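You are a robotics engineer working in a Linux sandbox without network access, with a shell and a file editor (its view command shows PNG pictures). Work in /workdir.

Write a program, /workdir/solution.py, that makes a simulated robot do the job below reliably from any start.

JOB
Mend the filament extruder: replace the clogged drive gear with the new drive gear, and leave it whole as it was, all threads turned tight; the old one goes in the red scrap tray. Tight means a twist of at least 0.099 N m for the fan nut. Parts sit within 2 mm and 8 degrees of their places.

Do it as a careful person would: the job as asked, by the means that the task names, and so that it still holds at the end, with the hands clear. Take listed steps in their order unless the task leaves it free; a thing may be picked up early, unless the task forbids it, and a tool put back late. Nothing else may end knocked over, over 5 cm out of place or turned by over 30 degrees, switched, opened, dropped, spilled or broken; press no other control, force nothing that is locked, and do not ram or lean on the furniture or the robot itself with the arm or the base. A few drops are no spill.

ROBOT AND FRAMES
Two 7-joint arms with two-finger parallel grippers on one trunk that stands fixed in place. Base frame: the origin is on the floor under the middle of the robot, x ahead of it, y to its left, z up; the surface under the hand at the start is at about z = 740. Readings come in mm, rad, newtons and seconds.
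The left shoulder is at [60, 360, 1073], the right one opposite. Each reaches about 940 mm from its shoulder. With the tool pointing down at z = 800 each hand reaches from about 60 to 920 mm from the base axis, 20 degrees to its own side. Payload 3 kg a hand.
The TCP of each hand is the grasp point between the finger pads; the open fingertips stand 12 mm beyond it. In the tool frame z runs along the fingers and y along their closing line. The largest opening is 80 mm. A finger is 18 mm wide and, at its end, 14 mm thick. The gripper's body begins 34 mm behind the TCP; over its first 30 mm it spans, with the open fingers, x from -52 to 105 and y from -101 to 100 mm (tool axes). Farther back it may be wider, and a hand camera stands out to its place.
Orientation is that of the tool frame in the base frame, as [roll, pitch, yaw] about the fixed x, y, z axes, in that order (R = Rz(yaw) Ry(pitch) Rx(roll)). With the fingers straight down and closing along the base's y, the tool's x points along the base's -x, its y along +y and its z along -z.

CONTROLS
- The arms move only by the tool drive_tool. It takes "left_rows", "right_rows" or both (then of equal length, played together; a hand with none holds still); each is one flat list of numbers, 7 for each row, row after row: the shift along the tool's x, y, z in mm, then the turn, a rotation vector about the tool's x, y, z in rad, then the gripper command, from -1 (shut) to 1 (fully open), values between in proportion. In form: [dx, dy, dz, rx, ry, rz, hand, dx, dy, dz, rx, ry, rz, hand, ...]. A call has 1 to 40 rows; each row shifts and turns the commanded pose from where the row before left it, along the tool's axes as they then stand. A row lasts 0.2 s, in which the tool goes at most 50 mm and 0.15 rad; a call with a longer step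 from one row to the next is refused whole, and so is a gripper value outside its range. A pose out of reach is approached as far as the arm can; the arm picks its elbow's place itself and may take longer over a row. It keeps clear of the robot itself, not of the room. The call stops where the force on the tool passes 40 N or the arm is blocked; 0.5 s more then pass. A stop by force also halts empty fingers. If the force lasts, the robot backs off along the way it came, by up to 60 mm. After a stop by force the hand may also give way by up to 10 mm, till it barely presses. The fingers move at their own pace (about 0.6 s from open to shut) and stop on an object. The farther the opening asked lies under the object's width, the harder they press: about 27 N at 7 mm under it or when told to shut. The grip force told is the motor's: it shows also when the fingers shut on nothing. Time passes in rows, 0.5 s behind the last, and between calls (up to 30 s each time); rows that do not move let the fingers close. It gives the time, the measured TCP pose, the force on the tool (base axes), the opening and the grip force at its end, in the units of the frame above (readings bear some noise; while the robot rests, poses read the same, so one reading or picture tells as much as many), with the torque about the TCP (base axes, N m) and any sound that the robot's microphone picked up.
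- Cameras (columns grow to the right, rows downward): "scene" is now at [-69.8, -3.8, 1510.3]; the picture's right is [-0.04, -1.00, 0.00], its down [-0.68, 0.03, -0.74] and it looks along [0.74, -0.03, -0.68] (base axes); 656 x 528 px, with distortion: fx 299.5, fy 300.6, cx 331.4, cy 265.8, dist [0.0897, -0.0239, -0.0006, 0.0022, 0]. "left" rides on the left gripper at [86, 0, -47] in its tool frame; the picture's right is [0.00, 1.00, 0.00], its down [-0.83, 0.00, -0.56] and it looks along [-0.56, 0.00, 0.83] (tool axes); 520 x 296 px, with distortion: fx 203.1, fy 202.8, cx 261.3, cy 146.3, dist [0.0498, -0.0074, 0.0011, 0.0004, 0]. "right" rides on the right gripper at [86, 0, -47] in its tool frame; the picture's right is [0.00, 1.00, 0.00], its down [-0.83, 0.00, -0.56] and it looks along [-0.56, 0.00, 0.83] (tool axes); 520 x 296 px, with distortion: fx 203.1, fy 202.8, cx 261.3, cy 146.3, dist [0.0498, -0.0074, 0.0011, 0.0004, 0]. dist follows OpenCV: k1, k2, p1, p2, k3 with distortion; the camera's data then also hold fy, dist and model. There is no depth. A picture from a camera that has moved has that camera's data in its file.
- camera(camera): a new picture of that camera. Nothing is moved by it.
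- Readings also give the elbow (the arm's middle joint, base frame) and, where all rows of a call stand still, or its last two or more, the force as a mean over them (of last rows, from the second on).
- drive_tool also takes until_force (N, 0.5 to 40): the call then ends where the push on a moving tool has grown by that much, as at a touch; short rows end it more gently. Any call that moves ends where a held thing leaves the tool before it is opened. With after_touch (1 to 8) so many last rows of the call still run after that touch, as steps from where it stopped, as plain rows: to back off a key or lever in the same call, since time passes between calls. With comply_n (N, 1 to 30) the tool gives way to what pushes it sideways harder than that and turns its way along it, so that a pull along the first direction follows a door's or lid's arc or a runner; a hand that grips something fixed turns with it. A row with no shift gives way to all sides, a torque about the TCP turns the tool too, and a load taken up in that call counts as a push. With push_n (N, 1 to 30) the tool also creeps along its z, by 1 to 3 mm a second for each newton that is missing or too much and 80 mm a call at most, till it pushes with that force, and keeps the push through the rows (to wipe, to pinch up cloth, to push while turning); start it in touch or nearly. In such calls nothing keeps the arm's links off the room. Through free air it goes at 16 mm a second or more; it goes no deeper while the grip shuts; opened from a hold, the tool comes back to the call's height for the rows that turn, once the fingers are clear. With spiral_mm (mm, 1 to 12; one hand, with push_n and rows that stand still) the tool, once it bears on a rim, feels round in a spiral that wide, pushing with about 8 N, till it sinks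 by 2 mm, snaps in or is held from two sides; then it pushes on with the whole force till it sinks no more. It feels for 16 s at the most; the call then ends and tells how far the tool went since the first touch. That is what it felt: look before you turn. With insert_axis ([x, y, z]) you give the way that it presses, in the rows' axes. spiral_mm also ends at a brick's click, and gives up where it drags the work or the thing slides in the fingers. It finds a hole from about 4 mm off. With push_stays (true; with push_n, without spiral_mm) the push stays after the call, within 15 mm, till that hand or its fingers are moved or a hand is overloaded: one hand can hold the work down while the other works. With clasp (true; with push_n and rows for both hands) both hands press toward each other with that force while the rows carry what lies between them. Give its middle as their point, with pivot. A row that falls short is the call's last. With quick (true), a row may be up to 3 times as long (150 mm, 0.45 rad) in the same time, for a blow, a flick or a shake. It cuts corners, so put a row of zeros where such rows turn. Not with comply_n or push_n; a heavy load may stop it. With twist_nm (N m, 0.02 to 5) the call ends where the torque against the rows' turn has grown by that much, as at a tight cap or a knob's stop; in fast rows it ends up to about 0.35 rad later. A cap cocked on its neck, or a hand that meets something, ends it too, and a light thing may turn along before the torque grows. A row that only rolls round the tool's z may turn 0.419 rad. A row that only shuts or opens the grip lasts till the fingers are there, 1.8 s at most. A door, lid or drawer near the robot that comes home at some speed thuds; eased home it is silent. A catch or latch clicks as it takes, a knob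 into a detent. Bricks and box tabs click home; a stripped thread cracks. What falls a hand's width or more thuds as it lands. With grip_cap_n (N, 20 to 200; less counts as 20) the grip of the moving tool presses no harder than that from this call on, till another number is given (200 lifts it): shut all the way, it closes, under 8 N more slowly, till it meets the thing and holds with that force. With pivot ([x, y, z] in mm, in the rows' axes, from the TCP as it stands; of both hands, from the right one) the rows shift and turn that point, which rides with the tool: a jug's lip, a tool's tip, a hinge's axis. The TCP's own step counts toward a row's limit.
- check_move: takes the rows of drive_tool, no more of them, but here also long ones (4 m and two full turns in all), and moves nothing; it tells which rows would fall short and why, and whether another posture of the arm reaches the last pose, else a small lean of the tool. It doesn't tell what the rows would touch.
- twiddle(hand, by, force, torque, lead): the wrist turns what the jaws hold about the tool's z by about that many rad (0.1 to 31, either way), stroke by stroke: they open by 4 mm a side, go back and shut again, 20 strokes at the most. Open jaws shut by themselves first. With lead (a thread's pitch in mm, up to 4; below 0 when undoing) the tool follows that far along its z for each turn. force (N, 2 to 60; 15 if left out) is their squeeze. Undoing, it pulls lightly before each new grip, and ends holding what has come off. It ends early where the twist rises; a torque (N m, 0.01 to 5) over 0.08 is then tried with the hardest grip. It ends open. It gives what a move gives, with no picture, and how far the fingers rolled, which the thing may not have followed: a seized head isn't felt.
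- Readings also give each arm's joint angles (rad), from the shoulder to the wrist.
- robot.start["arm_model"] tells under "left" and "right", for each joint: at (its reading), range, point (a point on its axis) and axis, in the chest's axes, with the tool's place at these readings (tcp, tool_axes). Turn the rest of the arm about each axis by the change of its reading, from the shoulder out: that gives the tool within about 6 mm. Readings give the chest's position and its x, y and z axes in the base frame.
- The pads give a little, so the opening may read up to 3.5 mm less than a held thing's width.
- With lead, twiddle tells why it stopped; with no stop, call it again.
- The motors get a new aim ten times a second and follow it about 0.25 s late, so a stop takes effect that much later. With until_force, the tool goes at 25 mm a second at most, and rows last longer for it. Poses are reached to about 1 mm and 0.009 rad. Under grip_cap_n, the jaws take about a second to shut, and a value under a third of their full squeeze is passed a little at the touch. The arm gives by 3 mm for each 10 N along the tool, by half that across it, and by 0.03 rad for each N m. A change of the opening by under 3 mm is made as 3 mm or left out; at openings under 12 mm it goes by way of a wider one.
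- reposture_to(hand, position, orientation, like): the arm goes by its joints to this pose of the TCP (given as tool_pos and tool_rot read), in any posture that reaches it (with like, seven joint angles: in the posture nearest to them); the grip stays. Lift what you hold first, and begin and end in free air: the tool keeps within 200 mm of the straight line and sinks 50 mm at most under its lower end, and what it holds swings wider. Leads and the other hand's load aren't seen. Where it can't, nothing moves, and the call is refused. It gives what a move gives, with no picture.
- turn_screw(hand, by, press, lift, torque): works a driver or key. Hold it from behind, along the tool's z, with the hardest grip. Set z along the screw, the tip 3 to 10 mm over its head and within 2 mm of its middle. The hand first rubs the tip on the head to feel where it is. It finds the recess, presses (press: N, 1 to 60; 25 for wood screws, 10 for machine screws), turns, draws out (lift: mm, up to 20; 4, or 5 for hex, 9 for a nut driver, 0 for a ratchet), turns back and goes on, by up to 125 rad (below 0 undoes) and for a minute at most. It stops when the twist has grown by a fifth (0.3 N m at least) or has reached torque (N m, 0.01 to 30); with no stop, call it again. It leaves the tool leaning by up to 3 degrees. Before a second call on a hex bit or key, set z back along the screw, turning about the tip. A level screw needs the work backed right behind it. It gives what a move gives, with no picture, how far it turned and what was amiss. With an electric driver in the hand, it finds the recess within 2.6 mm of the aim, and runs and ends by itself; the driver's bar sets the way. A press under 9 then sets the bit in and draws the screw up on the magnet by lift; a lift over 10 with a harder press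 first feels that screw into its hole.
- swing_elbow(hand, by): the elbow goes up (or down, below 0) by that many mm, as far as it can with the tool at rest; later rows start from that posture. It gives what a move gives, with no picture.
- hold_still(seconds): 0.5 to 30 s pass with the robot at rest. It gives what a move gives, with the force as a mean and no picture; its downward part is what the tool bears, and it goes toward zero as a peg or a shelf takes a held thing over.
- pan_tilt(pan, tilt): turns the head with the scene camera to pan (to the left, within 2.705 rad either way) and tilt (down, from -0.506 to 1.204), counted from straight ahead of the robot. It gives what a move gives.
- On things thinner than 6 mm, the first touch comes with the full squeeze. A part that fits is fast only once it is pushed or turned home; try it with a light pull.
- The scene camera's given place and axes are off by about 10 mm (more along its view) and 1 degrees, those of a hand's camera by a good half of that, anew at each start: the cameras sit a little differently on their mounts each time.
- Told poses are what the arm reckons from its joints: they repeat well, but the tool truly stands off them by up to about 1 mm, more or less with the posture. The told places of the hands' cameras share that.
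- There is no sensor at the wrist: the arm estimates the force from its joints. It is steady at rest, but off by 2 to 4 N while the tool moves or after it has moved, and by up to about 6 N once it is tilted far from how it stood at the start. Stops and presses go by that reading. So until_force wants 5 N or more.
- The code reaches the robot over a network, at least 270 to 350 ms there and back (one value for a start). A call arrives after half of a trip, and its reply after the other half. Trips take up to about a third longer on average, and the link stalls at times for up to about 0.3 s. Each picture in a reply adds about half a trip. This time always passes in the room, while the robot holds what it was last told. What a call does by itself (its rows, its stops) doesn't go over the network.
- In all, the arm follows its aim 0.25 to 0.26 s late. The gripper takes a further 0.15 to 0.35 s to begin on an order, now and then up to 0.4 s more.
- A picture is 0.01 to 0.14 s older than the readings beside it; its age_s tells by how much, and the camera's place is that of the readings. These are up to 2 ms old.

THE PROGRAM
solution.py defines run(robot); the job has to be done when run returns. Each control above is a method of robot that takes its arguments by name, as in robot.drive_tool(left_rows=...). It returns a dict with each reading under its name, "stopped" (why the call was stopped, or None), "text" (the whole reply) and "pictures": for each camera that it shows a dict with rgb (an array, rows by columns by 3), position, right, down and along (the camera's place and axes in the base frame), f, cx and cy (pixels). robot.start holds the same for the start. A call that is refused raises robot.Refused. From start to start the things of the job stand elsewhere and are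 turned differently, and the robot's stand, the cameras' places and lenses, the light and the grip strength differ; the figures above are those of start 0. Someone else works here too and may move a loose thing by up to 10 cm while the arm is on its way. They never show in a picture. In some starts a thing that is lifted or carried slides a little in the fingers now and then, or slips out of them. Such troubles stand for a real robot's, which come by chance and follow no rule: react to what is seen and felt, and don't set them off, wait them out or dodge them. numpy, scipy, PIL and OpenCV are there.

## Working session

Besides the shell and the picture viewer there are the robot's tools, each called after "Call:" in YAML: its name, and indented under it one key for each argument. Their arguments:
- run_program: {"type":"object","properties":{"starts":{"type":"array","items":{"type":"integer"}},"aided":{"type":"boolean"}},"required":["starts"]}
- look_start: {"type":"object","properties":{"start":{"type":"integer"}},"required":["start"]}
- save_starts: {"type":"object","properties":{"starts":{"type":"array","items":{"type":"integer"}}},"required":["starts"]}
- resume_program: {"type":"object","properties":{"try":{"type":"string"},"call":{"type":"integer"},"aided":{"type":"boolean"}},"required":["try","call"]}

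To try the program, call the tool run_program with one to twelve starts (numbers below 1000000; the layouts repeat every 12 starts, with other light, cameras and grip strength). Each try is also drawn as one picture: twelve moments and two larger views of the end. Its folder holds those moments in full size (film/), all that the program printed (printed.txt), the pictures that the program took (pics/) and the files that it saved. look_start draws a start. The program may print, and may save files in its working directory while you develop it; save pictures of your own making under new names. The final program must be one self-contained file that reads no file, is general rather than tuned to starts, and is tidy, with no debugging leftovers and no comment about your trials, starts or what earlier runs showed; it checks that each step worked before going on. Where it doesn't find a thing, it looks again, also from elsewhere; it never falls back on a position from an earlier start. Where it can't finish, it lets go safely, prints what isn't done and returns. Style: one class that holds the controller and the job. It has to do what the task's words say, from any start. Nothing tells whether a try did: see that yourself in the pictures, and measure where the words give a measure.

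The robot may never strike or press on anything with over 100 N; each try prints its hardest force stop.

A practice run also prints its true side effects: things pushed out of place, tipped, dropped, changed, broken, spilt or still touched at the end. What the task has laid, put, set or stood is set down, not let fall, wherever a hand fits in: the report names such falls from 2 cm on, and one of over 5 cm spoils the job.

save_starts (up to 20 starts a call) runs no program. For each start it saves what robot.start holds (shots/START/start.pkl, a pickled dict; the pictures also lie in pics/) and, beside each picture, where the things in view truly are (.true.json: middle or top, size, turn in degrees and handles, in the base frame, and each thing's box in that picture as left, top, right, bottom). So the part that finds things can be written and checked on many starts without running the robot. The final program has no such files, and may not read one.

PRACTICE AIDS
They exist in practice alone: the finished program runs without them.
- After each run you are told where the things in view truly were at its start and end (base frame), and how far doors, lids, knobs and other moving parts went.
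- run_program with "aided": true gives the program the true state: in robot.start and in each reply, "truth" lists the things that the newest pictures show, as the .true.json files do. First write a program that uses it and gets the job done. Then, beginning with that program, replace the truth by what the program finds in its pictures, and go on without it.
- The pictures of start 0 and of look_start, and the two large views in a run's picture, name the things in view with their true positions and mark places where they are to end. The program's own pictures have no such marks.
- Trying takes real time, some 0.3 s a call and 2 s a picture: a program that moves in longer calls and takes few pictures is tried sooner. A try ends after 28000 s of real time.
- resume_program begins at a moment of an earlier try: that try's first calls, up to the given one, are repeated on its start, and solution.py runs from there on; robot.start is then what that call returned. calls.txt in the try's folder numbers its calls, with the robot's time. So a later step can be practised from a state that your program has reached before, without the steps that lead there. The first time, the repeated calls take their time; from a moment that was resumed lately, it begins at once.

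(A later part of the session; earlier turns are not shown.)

View /tmp/a.png

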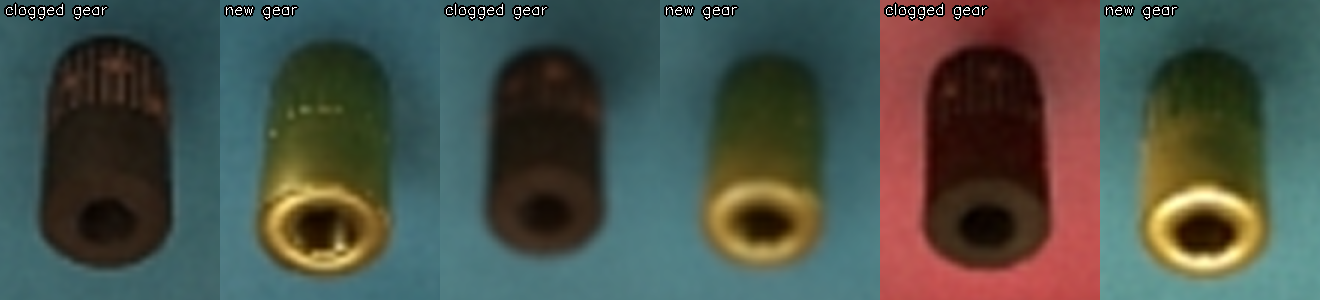

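```bash
cd /workdir/dev; wc -l p1.py p2.py probe.py; cat p1.py
```

```text
  414 p1.py
  639 p2.py
   98 probe.py
 1151 total
"""Replaces the clogged drive gear of the filament extruder.

Edge models of the kit are fitted to the hand cameras' pictures. All places are kept in the
station's frame: origin on the board under the motor shaft, x away from the nozzle, z up (mm).
"""
from types import SimpleNamespace as Record

import cv2
import numpy as np
from numpy.linalg import norm
from scipy.ndimage import maximum_filter1d
from scipy.optimize import least_squares
from scipy.spatial.transform import Rotation

UP = np.array([0.0, 0.0, 1.0])
LEVEL = np.eye(3)
DOWN = np.diag([-1.0, 1.0, -1.0])


# ---------------------------------------------------------------- poses

def turned(vector):
    return Rotation.from_rotvec(vector).as_matrix()


def turn_of(rot):
    return Rotation.from_matrix(rot).as_rotvec()


def yawed(angle):
    return turned(UP * angle)


def wrapped(angle):
    return (angle + np.pi) % (2 * np.pi) - np.pi


def placed(pos=(0, 0, 0), rot=LEVEL, solid=None):
    return Record(pos=np.array(pos, float), rot=rot, solid=solid)


def moved(thing, pos, rot=None):
    return Record(**{**vars(thing), "pos": np.array(pos, float), "rot": thing.rot if rot is None else rot})


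def raised(thing, height):
    return moved(thing, thing.pos + UP * height)


def carried(frame, thing):
    """The thing, given in the frame's coordinates, in those that the frame is given in."""
    return moved(thing, frame.pos + frame.rot @ thing.pos, frame.rot @ thing.rot)


def within(frame, thing):
    """The thing in the frame's coordinates."""
    return moved(thing, (thing.pos - frame.pos) @ frame.rot, frame.rot.T @ thing.rot)


def inverse(frame):
    return within(frame, placed())


def spread(thing, points):
    return points @ thing.rot.T + thing.pos


def posed(stance):
    """The tool's pose for a stance: place, yaw, and tilt about x and y."""
    return placed(stance[:3], turned((*stance[4:6], 0)) @ yawed(stance[3]) @ DOWN)


# ---------------------------------------------------------------- shapes

def line(a, b, step=2.0):
    """Points along a straight edge, each with the edge's direction."""
    a, b = np.array(a, float), np.array(b, float)
    count = max(2, int(norm(b - a) / step))
    along = (np.arange(count)[:, None] + 0.5) / count
    return np.c_[a + along * (b - a), np.tile((b - a) / norm(b - a), (count, 1))]


def ring(x, y, z, radius):
    count = max(12, int(radius) * 4)
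    a = (np.arange(count) + 0.5) * 2 * np.pi / count
    return np.c_[x + radius * np.cos(a), y + radius * np.sin(a), np.full(count, z), -np.sin(a), np.cos(a), 0 * a]


def box_edges(box, step=2.0):
    low, high = box[0::2], box[1::2]
    edges = []
    for k in range(3):
        i, j = (k + 1) % 3, (k + 2) % 3
        if high[k] - low[k] > 2.5:
            for u in {low[i], high[i]}:
                for v in {low[j], high[j]}:
                    a, b = np.zeros(3), np.zeros(3)
                    a[[i, j, k]] = u, v, low[k] + 0.7
                    b[[i, j, k]] = u, v, high[k] - 0.7
                    edges.append(line(a, b, step))
    return np.vstack(edges)


def shape(boxes=(), rods=(), marks=(), dull_boxes=(), dull_rods=()):
    """A solid of boxes (x0, x1, y0, y1, z0, z1) and upright rods (x, y, radius, z0, z1).

    Marks are further edges. Dull pieces take up room, but have no edges to go by.
    """
    def rims(boxes, rods, step):
        return [np.zeros((0, 6)), *(box_edges(box, step) for box in boxes),
                *(ring(x, y, z, radius) for x, y, radius, *ends in rods for z in ends)]

    all_boxes, all_rods = [*boxes, *dull_boxes], [*rods, *dull_rods]
    return Record(edges=np.vstack([*rims(boxes, rods, 2.0), *marks]), sides=list(rods),
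                  boxes=np.array(all_boxes, float).reshape(-1, 6), rods=all_rods,
                  cloud=np.vstack(rims(all_boxes, all_rods, 5.0))[:, :3])


def outline(solid, eye):
    edges = [solid.edges]
    for x, y, radius, z0, z1 in solid.sides:
        distance = np.hypot(eye[0] - x, eye[1] - y)
        if distance > 1.5 * radius:
            for side in (-1, 1):
                a = np.arctan2(eye[1] - y, eye[0] - x) + side * np.arccos(radius / distance)
                u, v = x + radius * np.cos(a), y + radius * np.sin(a)
                edges.append(line((u, v, z0 + 0.7), (u, v, z1 - 0.7), 1.5))
    return np.vstack(edges)


def crossing(box, points, rays, grow):
    """Where the rays from the points enter and leave the box."""
    rays = np.where(abs(rays) < 1e-9, 1e-9, rays)
    a, b = (box[0::2] - grow - points) / rays, (box[1::2] + grow - points) / rays
    return np.minimum(a, b).max(1), np.maximum(a, b).min(1)


def hides(solid, points, eye, grow=-0.15):
    """Which of the points the solid hides from the eye (all in the solid's frame)."""
    rays = eye - points
    hidden = np.zeros(len(points), bool)
    for box in solid.boxes:
        enter, leave = crossing(box, points, rays, grow)
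        hidden |= np.maximum(enter, 0) < np.minimum(leave, 1)
    flat = (rays[:, :2] ** 2).sum(1) + 1e-9
    for x, y, radius, z0, z1 in solid.rods:
        off = points[:, :2] - (x, y)
        half = (off * rays[:, :2]).sum(1)
        root = np.sqrt(np.maximum(half ** 2 - flat * ((off ** 2).sum(1) - (radius + grow) ** 2), 0))
        enter, leave = crossing(np.array([z0, z1]), points[:, 2:], rays[:, 2:], grow)
        hidden |= np.maximum(enter, (-half - root) / flat).clip(0) < np.minimum(leave, (root - half) / flat).clip(max=1)
    return hidden


def covered(things, points, eye, grow):
    hidden = np.zeros(len(points), bool)
    for thing in things:
        hidden |= hides(thing.solid, (points - thing.pos) @ thing.rot, (eye - thing.pos) @ thing.rot, grow)
    return hidden


def over(box, points, grow=0.0):
    return ((points[..., :2] > np.subtract(box[0:4:2], grow)) & (points[..., :2] < np.add(box[1:4:2], grow))).all(-1)


def finger_boxes(inner, outer):
    """The room that the fingers take up at openings from inner to outer."""
    return [(-width, width, *sorted((side * (inner / 2 + near), side * (outer / 2 + far))), back, front)
            for side in (-1, 1) for width, near, far, back, front in ((9.5, -0.5, 15, -9, 12.3), (13, 4, 27, -45, -6))]


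def lift_needed(boxes, pose, cloud, margin):
    """How far boxes that ride on the pose have to rise to be clear of the board and of the cloud."""
    points, up = (cloud - pose.pos) @ pose.rot, pose.rot[2]
    lifts = []
    for box in np.array(boxes, float):
        enter, leave = crossing(box, points, -up, margin)
        lowest = pose.pos[2] + np.minimum(box[0::2] * up, box[1::2] * up).sum()
        lifts.append(leave[enter < leave].max(initial=max(margin - 3, 0) - lowest))
    return max(lifts)


# ---------------------------------------------------------------- pictures

def make_view(picture):
    """A picture with its camera, posed as the robot tells it."""
    image = cv2.GaussianBlur(picture["rgb"].astype(np.float32), (0, 0), 0.6)
    axes = np.array([picture["right"], picture["down"], picture["along"]]).T
    return Record(image=image, slope=(cv2.Sobel(image, -1, 1, 0) / 8, cv2.Sobel(image, -1, 0, 1) / 8),
                  lens=np.array([[picture["f"], 0, picture["cx"]], [0, picture["fy"], picture["cy"]], [0, 0, 1]]),
                  dist=np.array(picture["dist"], float), pos=np.array(picture["position"], float), rot=turned(turn_of(axes)))


def corrected(view, error):
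    """The view shifted and turned along its own axes by the error of its camera's mount."""
    return moved(view, view.pos + view.rot @ error[:3], view.rot @ turned(error[3:]))


def project(view, points):
    local = (points - view.pos) @ view.rot
    depth = np.maximum(local[..., 2], 1.0)
    x, y = local[..., 0] / depth, local[..., 1] / depth
    k1, k2, p1, p2, k3 = view.dist
    r = np.minimum(x * x + y * y, 3.5)
    gain = 1 + r * (k1 + r * (k2 + r * k3))
    flat = np.stack([x * gain + 2 * p1 * x * y + p2 * (r + 2 * x * x),
                     y * gain + 2 * p2 * x * y + p1 * (r + 2 * y * y)], -1)
    return flat * np.diag(view.lens)[:2] + view.lens[:2, 2]


def on_level(view, pixels, z):
    flat = cv2.undistortPoints(np.array(pixels, float).reshape(-1, 1, 2), view.lens, view.dist).reshape(-1, 2)
    rays = np.c_[flat, np.ones(len(flat))] @ view.rot.T
    return view.pos + rays * (z - view.pos[2]) / np.minimum(rays[:, 2:], -1e-3)


def sample(image, pixels, mode=cv2.INTER_LINEAR):
    pixels = pixels.astype(np.float32)
    return cv2.remap(image, pixels[..., 0], pixels[..., 1], mode, borderMode=cv2.BORDER_REPLICATE)


def in_picture(view, pixels):
    height, width = view.image.shape[:2]
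    return (pixels > 2).all(-1) & (pixels < (width - 3, height - 3)).all(-1)


def seen_edges(view, thing, others):
    """The thing's edge points that show in the view, with their pixels and the normals there."""
    eye = within(thing, view).pos
    edges = outline(thing.solid, eye)
    edges = edges[~hides(thing.solid, edges[:, :3], eye)]
    points = spread(thing, edges[:, :3])
    pixels = project(view, points)
    shows = in_picture(view, pixels) & ~covered(others, points, view.pos, 0.5)
    points, pixels = points[shows], pixels[shows]
    along = project(view, points + 0.1 * edges[shows, 3:] @ thing.rot.T) - pixels
    return points, pixels, along[:, ::-1] * (1, -1) / (norm(along, axis=1)[:, None] + 1e-9)


def edge_score(view, pixels, normals):
    """How well rows of pixels lie on edges of the picture that run the expected way."""
    gx, gy = (sample(slope, pixels) for slope in view.slope)
    nx, ny = normals[:, :1].astype(np.float32), normals[:, 1:].astype(np.float32)
    across, along = norm(gx * nx + gy * ny, axis=-1), norm(gx * ny - gy * nx, axis=-1)
    return ((across - 0.6 * along) / (across + along + 10)).mean(-1)


def nearest_edges(view, pixels, normals, reach):
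    """How far along each normal the picture has an edge, and how much that is worth."""
    steps = np.arange(-reach - 1, reach + 1.01, 0.5)
    track = pixels[:, None] + steps[:, None] * normals[:, None]
    aside = (normals[:, ::-1] * (0.8, -0.8))[:, None]
    colours = sum(sample(view.image, track + k * aside, cv2.INTER_CUBIC) for k in (-1, 0, 1)) / 3
    slope = norm(colours[:, 2:] - colours[:, :-2], axis=2)
    before, peak, after, steps = slope[:, :-2], slope[:, 1:-1], slope[:, 2:], steps[2:-2]
    merit = (peak >= before) * (peak >= after) * np.minimum(peak, 60) * np.exp(-(steps / reach) ** 2)
    best = np.arange(len(pixels)), merit.argmax(1)
    bend = np.minimum(before[best] - 2 * peak[best] + after[best], -1e-6)
    weight = np.clip((peak[best] - 3) / 15, 0, 1) * (merit[best] > 0)
    return np.where(weight > 0, steps[best[1]] + 0.25 * (before[best] - after[best]) / bend, 0), weight


def search(view, thing, others, span, step=0.7, turns=(0.0,), axes=LEVEL):
    """The thing shifted along the first two axes and turned about the third, as it fits the picture best."""
    steps = np.arange(-round(span / step), round(span / step) + 1) * step
    shifts = np.array([(x, y, 0) for x in steps for y in steps]) @ axes.T
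    best, score = thing, -1.0
    for turn in turns:
        trial = moved(thing, thing.pos, turned(axes[:, 2] * turn) @ thing.rot)
        points, _, normals = seen_edges(view, trial, others)
        if len(points) > 12:
            some = slice(None, None, 1 + len(points) // 200)
            scores = edge_score(view, project(view, points[some] + shifts[:, None]), normals[some])
            if scores.max() > score:
                best, score = moved(trial, trial.pos + shifts[scores.argmax()]), scores.max()
    return best


def refine(view, thing, others, slack, axes=LEVEL, reaches=(2.0, 1.5, 1.2)):
    """Pulls the thing's edges onto the picture's; slack is how far it may shift and turn along the axes."""
    change, prior, fit = np.zeros(6), 1 / np.square(slack), moved(thing, thing.pos)
    points, pixels, normals = seen_edges(view, fit, others)
    for reach in reaches:
        if len(points) > 12:
            miss, weight = nearest_edges(view, pixels, normals, reach)
            pull = np.stack([((project(view, points + 0.01 * e) - pixels) * normals).sum(1) for e in LEVEL], 1)
            slopes, step = 100 * np.c_[pull @ axes, np.cross(points - fit.pos, pull) @ axes], np.zeros(6)
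            for _ in range(6):
                trusted = slopes.T * weight / (1 + ((miss - slopes @ step) / (reach / 3)) ** 2)
                step = np.linalg.solve(trusted @ slopes + np.diag(prior), trusted @ miss - prior * change)
            change += step
            fit = moved(thing, thing.pos + axes @ change[:3], turned(axes @ change[3:]) @ thing.rot)
            points, pixels, normals = seen_edges(view, fit, others)
    fit.pixels = pixels
    fit.score = float(edge_score(view, pixels[None], normals)[0]) if len(points) > 12 else -1.0
    return fit


def tinted(colours, tint):
    r, g, b = np.moveaxis(colours, -1, 0)
    return {"orange": lambda: (r > 1.4 * g) & (g > 1.4 * b) & (g > 0.3 * r) & (r > 50),
            "brass": lambda: (r > 1.5 * b) & (g > 1.4 * b) & (g > 0.55 * r),
            "brown": lambda: (r > 1.15 * g) & (r > 1.3 * b),
            "red": lambda: (r > 2 * g) & (r > 1.8 * b) & (g < 1.5 * b + 5),
            "blue": lambda: (b > 1.45 * r) & (b > 1.25 * g),
            "teal": lambda: (g > 1.2 * r) & (b > 1.15 * r) & (b < 1.2 * g),
            "grey": lambda: np.ptp(colours, axis=-1) < 0.22 * colours.max(-1) + 5}[tint]()


def share(view, pixels, tint, scales=(0.2, 0.4, 0.55, 0.7, 0.85)):
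    """How much of the area that the pixels outline has the tint."""
    middle = pixels.mean(0)
    return tinted(sample(view.image, middle + np.multiply.outer(scales, pixels - middle)), tint).mean()


def patches(mask, least):
    """The pixels of each connected patch of the mask."""
    joined = cv2.morphologyEx(mask.astype(np.uint8), cv2.MORPH_CLOSE, np.ones((3, 3), np.uint8))
    count, labels, stats, _ = cv2.connectedComponentsWithStats(joined)
    return [np.argwhere(labels == k)[:, ::-1].astype(float) for k in range(1, count) if stats[k, 4] >= least]


# ---------------------------------------------------------------- the kit

BOARD_HEIGHT = 748.0
STUDS = ((-15.5, 15.5), (15.5, -15.5))
STUD_TOP, SHAFT_TOP, NUT_PERCH, MAT = 106.0, 60.0, 103.3, 0.55
MAT_BOX = (-108.4, 187.8, -257.8, 257.8, MAT, MAT)
TABLE = (-330, 186, -380, 350, -8, -8)
LABEL = (-105, -92.5, 149.6, 250.2, MAT, MAT)
CORNERS = [(a, b) for a in (1, -1) for b in (1, -1)]
RAILS = [(90.3, 140.3, y - 4, y + 4, MAT, 7.4) for y in (74, 96, 144, 166, 214, 236)]
CRADLE = [(*sorted((a * x0, a * x1)), *sorted((b * y0, b * y1)), MAT, 21.8) for a, b in CORNERS
          for x0, x1, y0, y1 in ((7.7, 27.4, 21.8, 27.4), (21.8, 27.4, 7.7, 21.8))]
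STATION = shape(
    boxes=[*CRADLE, *RAILS, (-26.7, -21.3, -17.7, 4.6, 40, 55.8), (-19.4, 10.1, -19.7, -10.9, 40, 48.7),
           (-45.9, -34.1, -12.7, 0.7, MAT, 38), (-69.6, -58.1, -13.4, 5.5, 39.4, 53.2), (-19.1, -12.8, -42.2, -20, 41.1, 48.6)],
    rods=[(-30, -130, 8.8, MAT, 3.0), *((x, y, *rod) for x, y in STUDS for rod in ((4.3, 40, 63), (1.7, 63, 103.5)))],
    marks=[box_edges(MAT_BOX, 6), box_edges(LABEL, 4), box_edges((-21, 21, -21, 21, 39.4, 39.4))],
    dull_boxes=[(-20.6, 20.6, -20.6, 20.6, 0, 39.3), (-54, -26.8, -15, 1.5, 39, 56), (-59, -54, -10, -4, 44, 50),
                (-77, -69.7, -10, -4, 43, 50)],
    dull_rods=[(-30, -130, 2.5, 3, 14), (0, 0, 2.5, 40, SHAFT_TOP), *((x, y, 1.5, 103.5, STUD_TOP) for x, y in STUDS)])
BACKDROP = line((205, -300, 170), (205, 300, 170), 10)[:, :3]
GRILLE = np.vstack([ring(0, 0, 5, radius) for radius in (17.2, 13.7, 11.7, 9.2, 7.2, 4.7)])
GUARD = shape([(-20, 20, -20, 20, 0, 5)],
              marks=[GRILLE[(abs(GRILLE[:, :2]) > 1.4).all(1)], *(ring(15.5 * a, 15.5 * b, 5, 2.15) for a, b in CORNERS)])
FAN = shape([(-20, 20, -20, 20, 0, 10)],
            marks=[*(ring(0, 0, 10, radius) for radius in (7.3, 7.3, 18)), *(ring(15.5 * a, 15.5 * b, 10, 2.3) for a, b in CORNERS)])
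SINK = shape([(-19.9, -11, -20, 10.5, 0, 11), (11, 19.9, -10.5, 20, 0, 11)], rods=[(x, y, 4.6, 3, 11) for x, y in STUDS],
             marks=[*(ring(x, y, 11, 2.3) for x, y in STUDS * 2), box_edges((-20, 20, -20, 20, 0, 0))],
             dull_boxes=[(-11, 11, -20, 20, 0, 11), (-20, 20, -20, 20, 0, 3)])
SPACER = shape(rods=[(0, 0, 6, 0, 10)], marks=[ring(0, 0, 10, 2.3)])
NUT = shape(rods=[(0, 0, 7.9, 4, 12.4), (0, 0, 5, 0, 4)], marks=[ring(0, 0, 13, 2.1)] * 2)
GEAR = shape(rods=[(0, 0, 5.9, 0, 20.8)], marks=[ring(0, 0, 21, 2.7)] * 2)
TRAY = shape(marks=[box_edges((-45, 45, -35, 35, 0, 22), 4), box_edges((-41, 41, -31, 31, 4, 22), 4)],
             dull_boxes=[(-45, 45, -35, 35, 0, 4), (-45, -41, -35, 35, 0, 22), (41, 45, -35, 35, 0, 22),
                         (-45, 45, -35, -31, 0, 22), (-45, 45, 31, 35, 0, 22)])
WHOLE = Record(**{**vars(STATION), "edges": np.vstack([STATION.edges, GUARD.edges + (0, 0, 94, 0, 0, 0)]),
                  "boxes": np.vstack([STATION.boxes, [(-20, 20, -20, 20, 63, 74), (-20, 20, -20, 20, 84, 99)]]),
                  "rods": [*STATION.rods, *((x, y, *rod) for x, y in STUDS for rod in ((6, 74, 84), (8, 99, 113)))]})


def spot_station(view):
    """The whole extruder's rough pose in a view, by the guard's orange and the heater block's blue."""
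    found = []
    for guard in patches(tinted(view.image, "orange"), 40):
        top = on_level(view, guard, BOARD_HEIGHT + 99).mean(0)
        for block in patches(tinted(view.image, "blue"), 10):
            away = (top - on_level(view, block, BOARD_HEIGHT + 50).mean(0))[:2]
            if abs(norm(away) - 64) < 25 and share(view, block, "teal", scales=(3, 4, 5)) > 0.2:
                found.append((len(guard) * len(block), top - UP * 99, np.arctan2(away[1], away[0]) - 0.06))
    if not found:
        return None
    _, pos, yaw = max(found, key=lambda pair: pair[0])
    return placed(pos, yawed(yaw), WHOLE)


def register(view, guess, others, span):
    """The station's pose as the view has it, from a guess that may be off by the span."""
    fits = []
    for nearer in np.arange(-2, 3) * span if span > 3 else [0]:
        trial = moved(guess, guess.pos - nearer * view.rot[:, 2])
        trial = search(view, trial, others, span, 1.3, np.linspace(-0.02, 0.02, 9) * span)
        fits.append(refine(view, trial, others, (5, 5, 5, 0.02, 0.02, 0.04), reaches=(5, 4, 3, 2, 1.5, 1.2)))
    return max(fits, key=lambda fit: fit.score)


def solve_mount(shots, station, slack):
    """The mount's error and the station's pose that agree best with shots (told view, station in the camera's frame)."""
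    corners = np.array([(60 * a, 60 * b, z) for a, b in CORNERS for z in (0, 110)], float)

    def shifted(values):
        return moved(station, station.pos + values[6:9], turned(values[9:]) @ station.rot)

    def misses(values):
        true = spread(shifted(values), corners)
        gaps = [spread(carried(corrected(view, values[:6]), seen), corners) - true for view, seen in shots]
        return np.r_[np.ravel(gaps), values / scale]

    scale = np.r_[5, 5, 12, 0.015, 0.015, 0.015, slack]
    values = least_squares(misses, np.zeros(12), x_scale=scale, loss="soft_l1").x
    return values[:6], shifted(values)


def strays(view, known, tint):
    """The pixels of each thing that lies on or near the mat and is none of the known ones."""
    marked = norm(np.concatenate(view.slope, -1), axis=-1) > 8
    rows, columns = np.nonzero(marked if tint == "grey" else marked | tinted(view.image, tint))
    points = on_level(view, np.c_[columns, rows], 0)
    odd = over(TABLE, points) & (over(MAT_BOX, points, -4) | ~over(MAT_BOX, points, 11)) & ~over(LABEL, points, 4)
    odd[odd] = ~covered(known, points[odd], view.pos, 3.0)
    mask = np.zeros(view.image.shape[:2], bool)
    mask[rows[odd], columns[odd]] = True
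    return patches(mask, 20)
```

```bash
cd /workdir/dev; sed -n 1,420p p2.py
```

```text
# ---------------------------------------------------------------- the robot and the job

HAND = [(-23, 23, -102, 102, -66, -34), (-32, 32, -102, 102, -105, -60), (-53, -25, -18, 18, -82, -43),
        (72, 106, -14, 14, -70, -33), (30, 80, -8, 8, -100, -50), (-50, 50, -92, 92, -160, -105)]
CAMERA, SIGHT_LINE = np.array([86.0, 0.0, -47.0]), np.array([-0.56, 0.0, 0.83])
REACH = 702.0
WRIST_MIDDLE, WRIST_PLAY = -0.785, 2.6
GRIP_CAP = 32
TIGHT, PITCH = 0.11, 0.7
GOOD_FIT, SEATED = 0.3, 1.4
FLAT_SLACK = (2, 2, 0.1, 0.001, 0.001, 0.1)
TRIES = 4
NUDGES = [(0, 0), (0.9, 0), (-0.9, 0), (0, 0.9), (0, -0.9), (1.8, 0), (-1.8, 0)]


def told_tool(readings, arm):
    return placed(readings[f"{arm.name}_tool_pos"], Rotation.from_euler("xyz", readings[f"{arm.name}_tool_rot"]).as_matrix())


def make_part(name, solid, tint, seat=None, symmetry=16, opening=24, rise=13.6, yaw=0.0, tip=STUD_TOP):
    """A loose thing. Its grip is the tool's pose in its frame; at is its pose, in the tool's frame while it is held."""
    low, high = solid.cloud.min(0), solid.cloud.max(0)
    seat = seat and placed(seat, yawed(yaw), solid)
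    return Record(name=name, solid=solid, tint=tint, seat=seat, tip=tip, at=seat, seated=bool(seat), tight=False, last=np.array([0.0, -60.0, 0.0]),
                  width=high[0] - low[0], height=high[2], box=np.ravel([low, high], "F"), opening=opening,
                  turns=np.arange(symmetry) * 2 * np.pi / symmetry, round=symmetry > 4,
                  grip=posed((0, 0, rise, -np.pi / 2, 0, 0)))


def alike(part, pose):
    """The poses in which the part is as good as in the given one, the least turned first."""
    poses = [moved(pose, pose.pos, pose.rot @ yawed(turn)) for turn in part.turns]
    return sorted(poses, key=lambda each: round(norm(turn_of(each.rot)), 3))


def credible(part, view, fit):
    return fit if fit.score > GOOD_FIT and share(view, fit.pixels, part.tint) > 0.15 else None


def resting(part, spot, rot):
    """The part turned so, with its middle over the spot and its lowest point at the spot's height."""
    middle = rot[:, 2] * part.height / 2
    return placed(spot - (*middle[:2], (part.solid.cloud @ rot[2]).min()), rot, part.solid)


class Mender:
    def __init__(self, robot):
        self.robot, self.readings = robot, robot.start
        self.arms = [Record(name=name, side=side, shoulder=placed((60, 360 * side, 1073)), opening=80.0,
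                            error=np.zeros(6), calibrated=False) for name, side in (("left", 1), ("right", -1))]
        self.arm = self.worker = self.arms[0]
        self.frame = self.station = placed((700, 0, BOARD_HEIGHT))
        self.held = None
        self.stack = [
            *(make_part("fan nut", NUT, "brass", (x, y, 99), opening=25, rise=14.3) for x, y in STUDS),
            make_part("fan guard", GUARD, "orange", (0, 0, 94), 4, 52, 13.4),
            make_part("fan", FAN, "grey", (0, 0, 84), 4, 52),
            *(make_part("spacer", SPACER, "grey", (x, y, 74)) for x, y in STUDS),
            make_part("heat sink", SINK, "grey", (0, 0, 63), 2, 52)]
        self.old_gear, self.new_gear = (make_part(f"{age} gear", GEAR, tint, (0, 0, 40), 16, 20, 29.4, np.pi / 4, SHAFT_TOP)
                                        for age, tint in (("clogged", "brown"), ("new", "brass")))
        self.new_gear.at, self.new_gear.seated = None, False
        self.tray = make_part("scrap tray", TRAY, "red", symmetry=2)
        self.parts = [*self.stack, self.old_gear, self.new_gear, self.tray]
        self.rebuild = [self.new_gear, *self.stack[::-1]]

    # ------------------------------------------------------------ readings and geometry

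    def reading(self, name):
        return np.array(self.readings[f"{self.arm.name}_{name}"], float)

    def tool(self):
        return within(self.frame, told_tool(self.readings, self.arm))

    def easy_yaw(self, arm, pos, wrist=WRIST_MIDDLE):
        """The tool's yaw at that place with the wrist at that angle."""
        away = pos - within(self.frame, arm.shoulder).pos
        return np.arctan2(away[1], away[0]) + arm.side * wrist

    def stance(self, arm, pose, wrist=WRIST_MIDDLE):
        axis = np.cross(pose.rot[:, 2], UP)
        tilt = axis * np.arctan2(norm(axis), -pose.rot[2, 2]) / max(norm(axis), 1e-9)
        near = self.easy_yaw(arm, pose.pos, wrist)
        return np.r_[pose.pos, near + wrapped(turn_of(turned(-tilt) @ pose.rot @ DOWN)[2] - near), tilt[:2]]

    def present_stance(self):
        return self.stance(self.arm, self.tool(), self.reading("joint angles")[6])

    def overreach(self, arm, pose):
        wrist = within(pose, within(self.frame, arm.shoulder)).pos + UP * 207
        return np.hypot(norm(wrist[:2]) - 88, wrist[2]) - REACH

    def wrist_allows(self, arm, pose):
        return abs(self.stance(arm, pose)[3] - self.easy_yaw(arm, pose.pos)) < WRIST_PLAY - 0.15

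    def scenery(self, but=None):
        """The station and the things that stand at known places."""
        return [placed(solid=STATION), *(part.at for part in self.parts if part.at and part is not but and part is not self.held)]

    def cloud(self, but=None):
        return np.vstack([BACKDROP, *(spread(thing, thing.solid.cloud) for thing in self.scenery(but))])

    def lift_to_clear(self, pose, cloud, opening):
        """How far the pose is too low for the hand and its load to pass over things."""
        lift = lift_needed(HAND + finger_boxes(0, max(opening, self.arm.opening)), pose, cloud, 8)
        return max(0, lift, lift_needed([self.held.box], carried(pose, self.held.at), cloud, 8) if self.held else 0)

    def above(self, pose, height=0):
        pose = raised(pose, height)
        return raised(pose, self.lift_to_clear(pose, self.cloud(), 0))

    def can_work(self, arm, pose, part, cloud):
        """Whether the arm can have its hand there, shut on the part or open round it."""
        return (self.wrist_allows(arm, pose) and self.overreach(arm, pose) < 0
                and lift_needed(HAND + finger_boxes(part.width, part.opening), pose, cloud, 3) <= 0
                and not covered(self.scenery(part), pose.pos[None] - UP * 8, spread(raised(pose, 15), CAMERA), 3)[0])

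    def holding(self, goal):
        """The tool's pose that puts the held part there."""
        return carried(goal, inverse(self.held.at))

    # ------------------------------------------------------------ motion

    def play(self, steps, **options):
        """Drives the steps; tells whether they ran through without a touch."""
        rows = [[*map(float, step), self.arm.opening / 40 - 1] for step in steps]
        for first in range(0, len(rows), 40):
            flat = [value for row in rows[first:first + 40] for value in row]
            self.readings = self.robot.drive_tool(**{f"{self.arm.name}_rows": flat}, grip_cap_n=GRIP_CAP, **options)
            if self.held and self.reading("finger_gap") < self.held.width - 4.5:
                part, self.held = self.held, None
                self.forget(part, self.tool().pos)
                raise RuntimeError("it slipped out of the fingers")
            if self.readings["stopped"] and "until_force" not in options:
                raise RuntimeError(self.readings["stopped"])
            if self.readings["stopped"]:
                return False
        return True

    def follow(self, stances, speed, **options):
        here, steps = self.present_stance(), []
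        for there in stances:
            count = int(np.ceil(max(norm((there - here)[:3]) / (0.2 * speed), norm((there - here)[3:]) / 0.14)))
            poses = [posed(stance) for stance in np.linspace(here, there, count + 1)]
            steps += [(*step.pos, *turn_of(step.rot)) for step in map(within, poses, poses[1:])]
            here = there
        return self.play([*steps, np.zeros(6)], **options)

    def go(self, pose, speed=60, **options):
        return self.follow([self.stance(self.arm, pose, self.reading("joint angles")[6])], speed, **options)

    def travel(self, goal, opening=None):
        """Goes to the goal, over whatever is in the way and no higher than that needs."""
        opening = self.arm.opening if opening is None else opening
        start, end, cloud = self.present_stance(), self.stance(self.arm, goal), self.cloud()
        path = np.linspace(start, end, 2 + int(max(norm((end - start)[:2]) / 20, norm((end - start)[3:]) / 0.135)))
        need = maximum_filter1d([stance[2] + self.lift_to_clear(posed(stance), cloud, opening) for stance in path], 3)
        path[:, 2] = np.minimum(np.maximum.accumulate(need), np.maximum.accumulate(need[::-1])[::-1])
        if opening != self.arm.opening and self.lift_to_clear(posed(start), cloud, opening) > 3:
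            self.follow(path[:1], 100)
        self.arm.opening = opening
        self.follow([*path, end], 125 if self.held else 200)
        if norm(self.tool().pos - goal.pos) > 6:
            raise RuntimeError("the hand did not get there")

    def set_fingers(self, opening):
        self.arm.opening = opening
        self.play([np.zeros(6)])

    def roll(self, angle):
        """Turns the tool about the upright by the angle, or as far as the wrist lets it."""
        wrist = self.reading("joint angles")[6]
        end = np.clip(wrist + self.arm.side * angle, WRIST_MIDDLE - WRIST_PLAY, WRIST_MIDDLE + WRIST_PLAY)
        count = 1 + int(abs(end - wrist) / 0.41)
        self.play([(0, 0, 0, 0, 0, self.arm.side * (wrist - end) / count)] * count)
        return self.arm.side * (end - wrist)

    def go_home(self):
        self.travel(within(self.frame, posed((420, 400 * self.arm.side, 1020, 0, 0, 0))))

    def use(self, arm):
        if arm is not self.arm:
            self.go_home()
            self.arm = arm
            if not arm.calibrated:
                self.calibrate()

    # ------------------------------------------------------------ seeing

    def snap(self):
        """A new view, posed from the tool's reading so that the camera and the fingers share one error."""
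        arm, start = self.arm, self.robot.start
        pose = carried(told_tool(self.readings, arm), within(told_tool(start, arm), make_view(start["pictures"][arm.name])))
        return moved(make_view(self.robot.camera(camera=arm.name)["pictures"][arm.name]), pose.pos, pose.rot)

    def fingers(self):
        tool, gap = self.tool(), float(self.reading("finger_gap"))
        return placed(tool.pos, tool.rot, shape(dull_boxes=finger_boxes(gap, gap)))

    def in_sight(self, but=None):
        load = [carried(self.tool(), self.held.at)] if self.held and self.held is not but else []
        return [*self.scenery(but), self.fingers(), *load]

    def look(self):
        """A new view, in the station's frame as that view has it. Loose things that it shows to be gone are forgotten."""
        view, self.frame = corrected(self.snap(), self.arm.error), self.station
        station, *others = self.in_sight()
        fit = refine(within(self.frame, view), station, others, (1.5, 1.5, 0.6, 0.003, 0.003, 0.006), reaches=(3, 2, 1.5, 1.2))
        self.frame = carried(self.frame, fit)
        if fit.score > 0.45 and len(fit.pixels) > 500:
            self.station = carried(self.station, placed(fit.pos * (0.5, 0.5, 0), yawed(turn_of(fit.rot)[2] / 2)))
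        view = within(self.frame, view)
        for part in self.parts:
            if part.at and not part.seated and part is not self.held and self.is_gone(part, view):
                self.forget(part, part.at.pos)
        return view

    def is_gone(self, part, view):
        others, points = self.in_sight(part), spread(part.at, part.solid.cloud)
        if not in_picture(view, project(view, points)).all() or covered(others, points, view.pos, 0.5).mean() > 0.3:
            return False
        fit = refine(view, part.at, others, (1.5, 1.5, 0.1, 0.001, 0.001, 0.02))
        return -1 < fit.score < 0.15 and share(view, fit.pixels, part.tint) < 0.3

    def face(self, target, distance, yaw):
        """Points the camera at the target, from as near to that yaw as gives a free sight."""
        options, cloud = [], self.cloud()
        for turn in np.arange(-6, 6) * np.pi / 6:
            pose = posed((*target, yaw + turn, 0, 0))
            pose = moved(pose, target - pose.rot @ (CAMERA + distance * SIGHT_LINE))
            short = max(0, self.overreach(self.arm, pose) + 5)
            inward = (within(self.frame, self.arm.shoulder).pos - pose.pos) * (1, 1, 0)
            pose = moved(pose, pose.pos + inward * 1.1 * short / norm(inward))
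            lift = self.lift_to_clear(pose, cloud, 80)
            pose = raised(pose, lift)
            hidden = covered(self.scenery(), np.array([target]), spread(pose, CAMERA), 5)[0]
            if self.wrist_allows(self.arm, pose):
                options.append((abs(turn) + (short + lift) / 40 + 5 * hidden, turn, pose))
        self.travel(min(options)[2], 0 if self.held else 80)

    def find_station(self):
        views = [make_view(self.robot.start["pictures"][arm.name]) for arm in self.arms]
        guess = next(filter(None, map(spot_station, views)), None)
        for arm in self.arms:
            for x, y in ((560, 60), (480, 260), (700, 150)):
                if not guess:
                    self.arm = arm
                    self.travel(within(self.frame, posed((x, y * arm.side, 1060, 0, 0, 0))))
                    guess = spot_station(self.snap())
                    self.go_home()
        if not guess:
            raise RuntimeError("the extruder is nowhere to be seen")
        self.frame = guess
        # The free half of the mat is on the left, so the left hand is the better worker.
        self.worker = min(self.arms, key=lambda arm: self.overreach(arm, posed((0, 0, 110, 0, 0, 0))) - 25 * arm.side)
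        self.arm = self.other(self.worker)
        self.use(self.worker)

    def other(self, arm):
        return self.arms[arm is self.arms[0]]

    def calibrate(self):
        """Finds how the camera sits on the hand, and for the worker also where the station is."""
        arm, shots, first = self.arm, [], self.arm is self.worker
        known = self.frame
        slack = (30, 30, 0.2, 0.001, 0.001, 0.2) if first else (1, 1, 0.2, 0.001, 0.001, 0.002)
        for wrist in (None, 1.3, 0.0, -1.4, -2.8) if first else (None, None):
            if wrist is None or not shots:
                self.face(UP * 120, 170, 0.6 * arm.side * len(shots))
            else:
                inward = within(self.frame, arm.shoulder).pos * (0.03, 0.03, 0)
                self.travel(posed((*(inward + UP * 150), self.easy_yaw(arm, inward, wrist), 0, 0)))
            told = self.snap()
            view = corrected(told, arm.error)
            guess = (first and not shots and spot_station(view)) or self.frame
            others = [carried(self.frame, thing) for thing in self.in_sight()[1 if not first else -1:]]
            fit = register(view, moved(placed(solid=WHOLE if first else STATION), guess.pos, guess.rot), others, 3 if shots else 9)
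            if fit.score > GOOD_FIT + 0.05:
                shots.append((told, within(view, fit)))
                known = placed((*fit.pos[:2], BOARD_HEIGHT), yawed(turn_of(fit.rot)[2])) if first else known
                arm.error, self.frame = solve_mount(shots, known, slack)
        if len(shots) < (3 if first else 1):
            raise RuntimeError(f"the {arm.name} camera does not recognise the extruder")
        arm.calibrated, self.station = True, self.frame

    def sight(self, part, guess, view, span):
        """The part's pose near the guess, or None if the view does not show it there."""
        others = self.in_sight(part)
        turns = (0,) if part.round else np.linspace(-0.03, 0.03, 5) * span
        return credible(part, view, refine(view, search(view, guess, others, span, turns=turns), others, FLAT_SLACK))

    def on_studs(self, part, view):
        """How far above its seat the part is on its studs or its shaft, or None if it is not on them."""
        others, heights = self.in_sight(part), np.arange(0, part.tip - part.seat.pos[2] + 1, 2.0)
        fits = [refine(view, raised(part.seat, height), others, (0.3, 0.3, 2, 0.001, 0.001, 0.02)) for height in heights]
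        # A spacer cannot hang on its stud, and the heat sink's fins can mimic one that does.
        fits = [fit for fit in fits if credible(part, view, fit) and (part.solid is not SPACER or fit.pos[2] < part.seat.pos[2] + SEATED)]
        return max(fits, key=lambda fit: fit.score).pos[2] - part.seat.pos[2] if fits else None

    def check_seat(self, part):
        """Takes the part to be where a new view shows it on its studs; tells whether that is right down."""
        height = self.on_studs(part, self.look())
        if height is None:
            self.forget(part, part.seat.pos)
        elif height < SEATED:
            part.at, part.seated = part.seat, True
        else:
            part.at, part.seated, part.tight = raised(part.seat, height), part.solid is NUT, False
        return part.at is part.seat

    def confirm(self, part, span):
        """Looks at the part anew and keeps its pose."""
        guess, view = part.at, self.look()
        fit = guess if part.seated else self.sight(part, guess, view, span)
        if not fit:
            self.forget(part, guess.pos)
            raise RuntimeError(f"the {part.name} is not where it was")
        part.at = fit

    def forget(self, part, near):
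        part.at, part.seated, part.last = None, False, near * (1, 1, 0)

    def in_tray(self, pos):
        return bool(self.tray.at) and (abs(within(self.tray.at, placed(pos)).pos[:2]) < (41, 31)).all()

    def recognise(self, part, view, spot):
        """How the part lies near the spot, or None if it is not there."""
        spot = np.r_[spot[:2], 4 if self.in_tray(spot) else 0 if over(MAT_BOX, spot, 2) else TABLE[5]]
        turns = (0,) if part.round else np.arange(0, part.turns[1], 0.1)
        rots = [yawed(turn) @ turned((tip, 0, 0)) for tip in (0, np.pi)[:1 + (part is not self.tray)] for turn in turns]
        if part.round:
            rots += [yawed(turn) @ turned((np.pi / 2, 0, 0)) for turn in np.arange(0, 2 * np.pi, 0.25)]
        others = self.in_sight(part)
        fits = [search(view, resting(part, spot, rot), others, 8 + part.width / 4, 0.9 + part.width / 60) for rot in rots]
        fits = [refine(view, fit, others, (3, 3, 0.1, 0.001, 0.001, 0.1), reaches=(3, 2, 1.5, 1.2)) for fit in fits]
        return credible(part, view, max(fits, key=lambda fit: fit.score + 0.03 * fit.rot[2, 2]))

    def find(self, part):
        """Searches on the studs if it was lost there, near its last place, and then all over the mat from several sides."""
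        if part.seat and norm(part.last) < 40:
            self.face(part.seat.pos + UP * part.height, 120, self.present_stance()[3])
            self.check_seat(part)
            if part.at:
                return
        sweeps = [(part.last, 260, 0), *(((0, y, 0), 300, yaw) for yaw in (0, -1.2, 1.2) for y in (130, -130))]
        for target, distance, yaw in sweeps:
            self.face(np.array(target, float), distance, yaw)
            view = self.look()
            odd = [(share(view, pixels, part.tint), on_level(view, pixels, part.height / 2).mean(0))
                   for pixels in strays(view, self.in_sight(), part.tint)]
            for likeness, spot in sorted(odd, key=lambda each: -each[0])[:4]:
                if likeness > 0.1:
                    self.face(spot, 130 + part.width / 2, yaw)
                    part.at = self.recognise(part, self.look(), spot)
                    if part.at:
                        return
        raise RuntimeError(f"the {part.name} is nowhere to be seen")

    def check_hold(self):
        """Fits the held part in a new view; tells whether it still sits as it was taken."""
        view, tool, part = self.look(), self.tool(), self.held
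        believed, others, pads = carried(tool, part.at), self.in_sight(part), tool.rot[:, [2, 0, 1]]
        firm = refine(view, believed, others, (1.0, 0.1, 0.2, 0.001, 0.001, 0.001), pads)
        slid = search(view, believed, others, 6, 0.6, np.linspace(-0.4, 0.4, 9), pads)
        slid = refine(view, slid, others, (2, 2, 0.3, 0.005, 0.005, 0.1), pads)
        sits = firm.score > 0.25
        if sits:
            part.at = within(tool, firm)
        return sits

    # ------------------------------------------------------------ handling

    def require_order(self):
        for part in self.parts:
            if not part.at:
                raise RuntimeError(f"the {part.name} was moved and may be in the way")

    def approach(self, part, pose):
        """Brings the open fingers round the part, taking it to stand in that pose."""
        part.at = pose
        self.travel(self.above(carried(pose, part.grip), 30), part.opening)
        self.confirm(part, 6)
        self.require_order()
        goal = carried(part.at, part.grip)
        self.go(raised(goal, 14))
        if not self.go(goal, 25, until_force=10) or self.tool().pos[2] > goal.pos[2] + 2.2:
            raise RuntimeError("the fingers met something on their way down")

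    def grasp(self, part):
        self.set_fingers(0)
        if abs(self.reading("finger_gap") - part.width + 1) > 3:
            self.forget(part, part.at.pos)
            raise RuntimeError("the fingers did not shut on it")

    def take_hold(self, part):
        nominal = inverse(part.grip)
        pos = within(self.tool(), part.at).pos * (1, 0, 1)
        self.held, part.at, part.seated, part.tight = part, placed(pos, nominal.rot, part.solid), False, False

    def let_go(self):
        part, self.held = self.held, None
        part.at = carried(self.tool(), part.at)
        self.set_fingers(part.opening)

    def pick(self, part, pose):
        self.approach(part, pose)
        self.confirm(part, 1)
        self.grasp(part)
        self.take_hold(part)
        self.go(self.above(self.tool(), 12), 40)

    def seat_for(self, part, winding):
        """The part's seat, turned to suit the wrist; for a nut, so that a whole stroke of that sign lies ahead."""
        if part.solid is NUT:
            yaw = self.easy_yaw(self.arm, part.seat.pos) - winding * (WRIST_PLAY - 0.15)
            return moved(part.seat, part.seat.pos, yawed(yaw) @ DOWN @ part.grip.rot.T)
        poses = alike(part, part.seat)[::8 if part.solid is GEAR else 1]
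        return next(pose for pose in poses if self.wrist_allows(self.arm, carried(pose, part.grip)))
```

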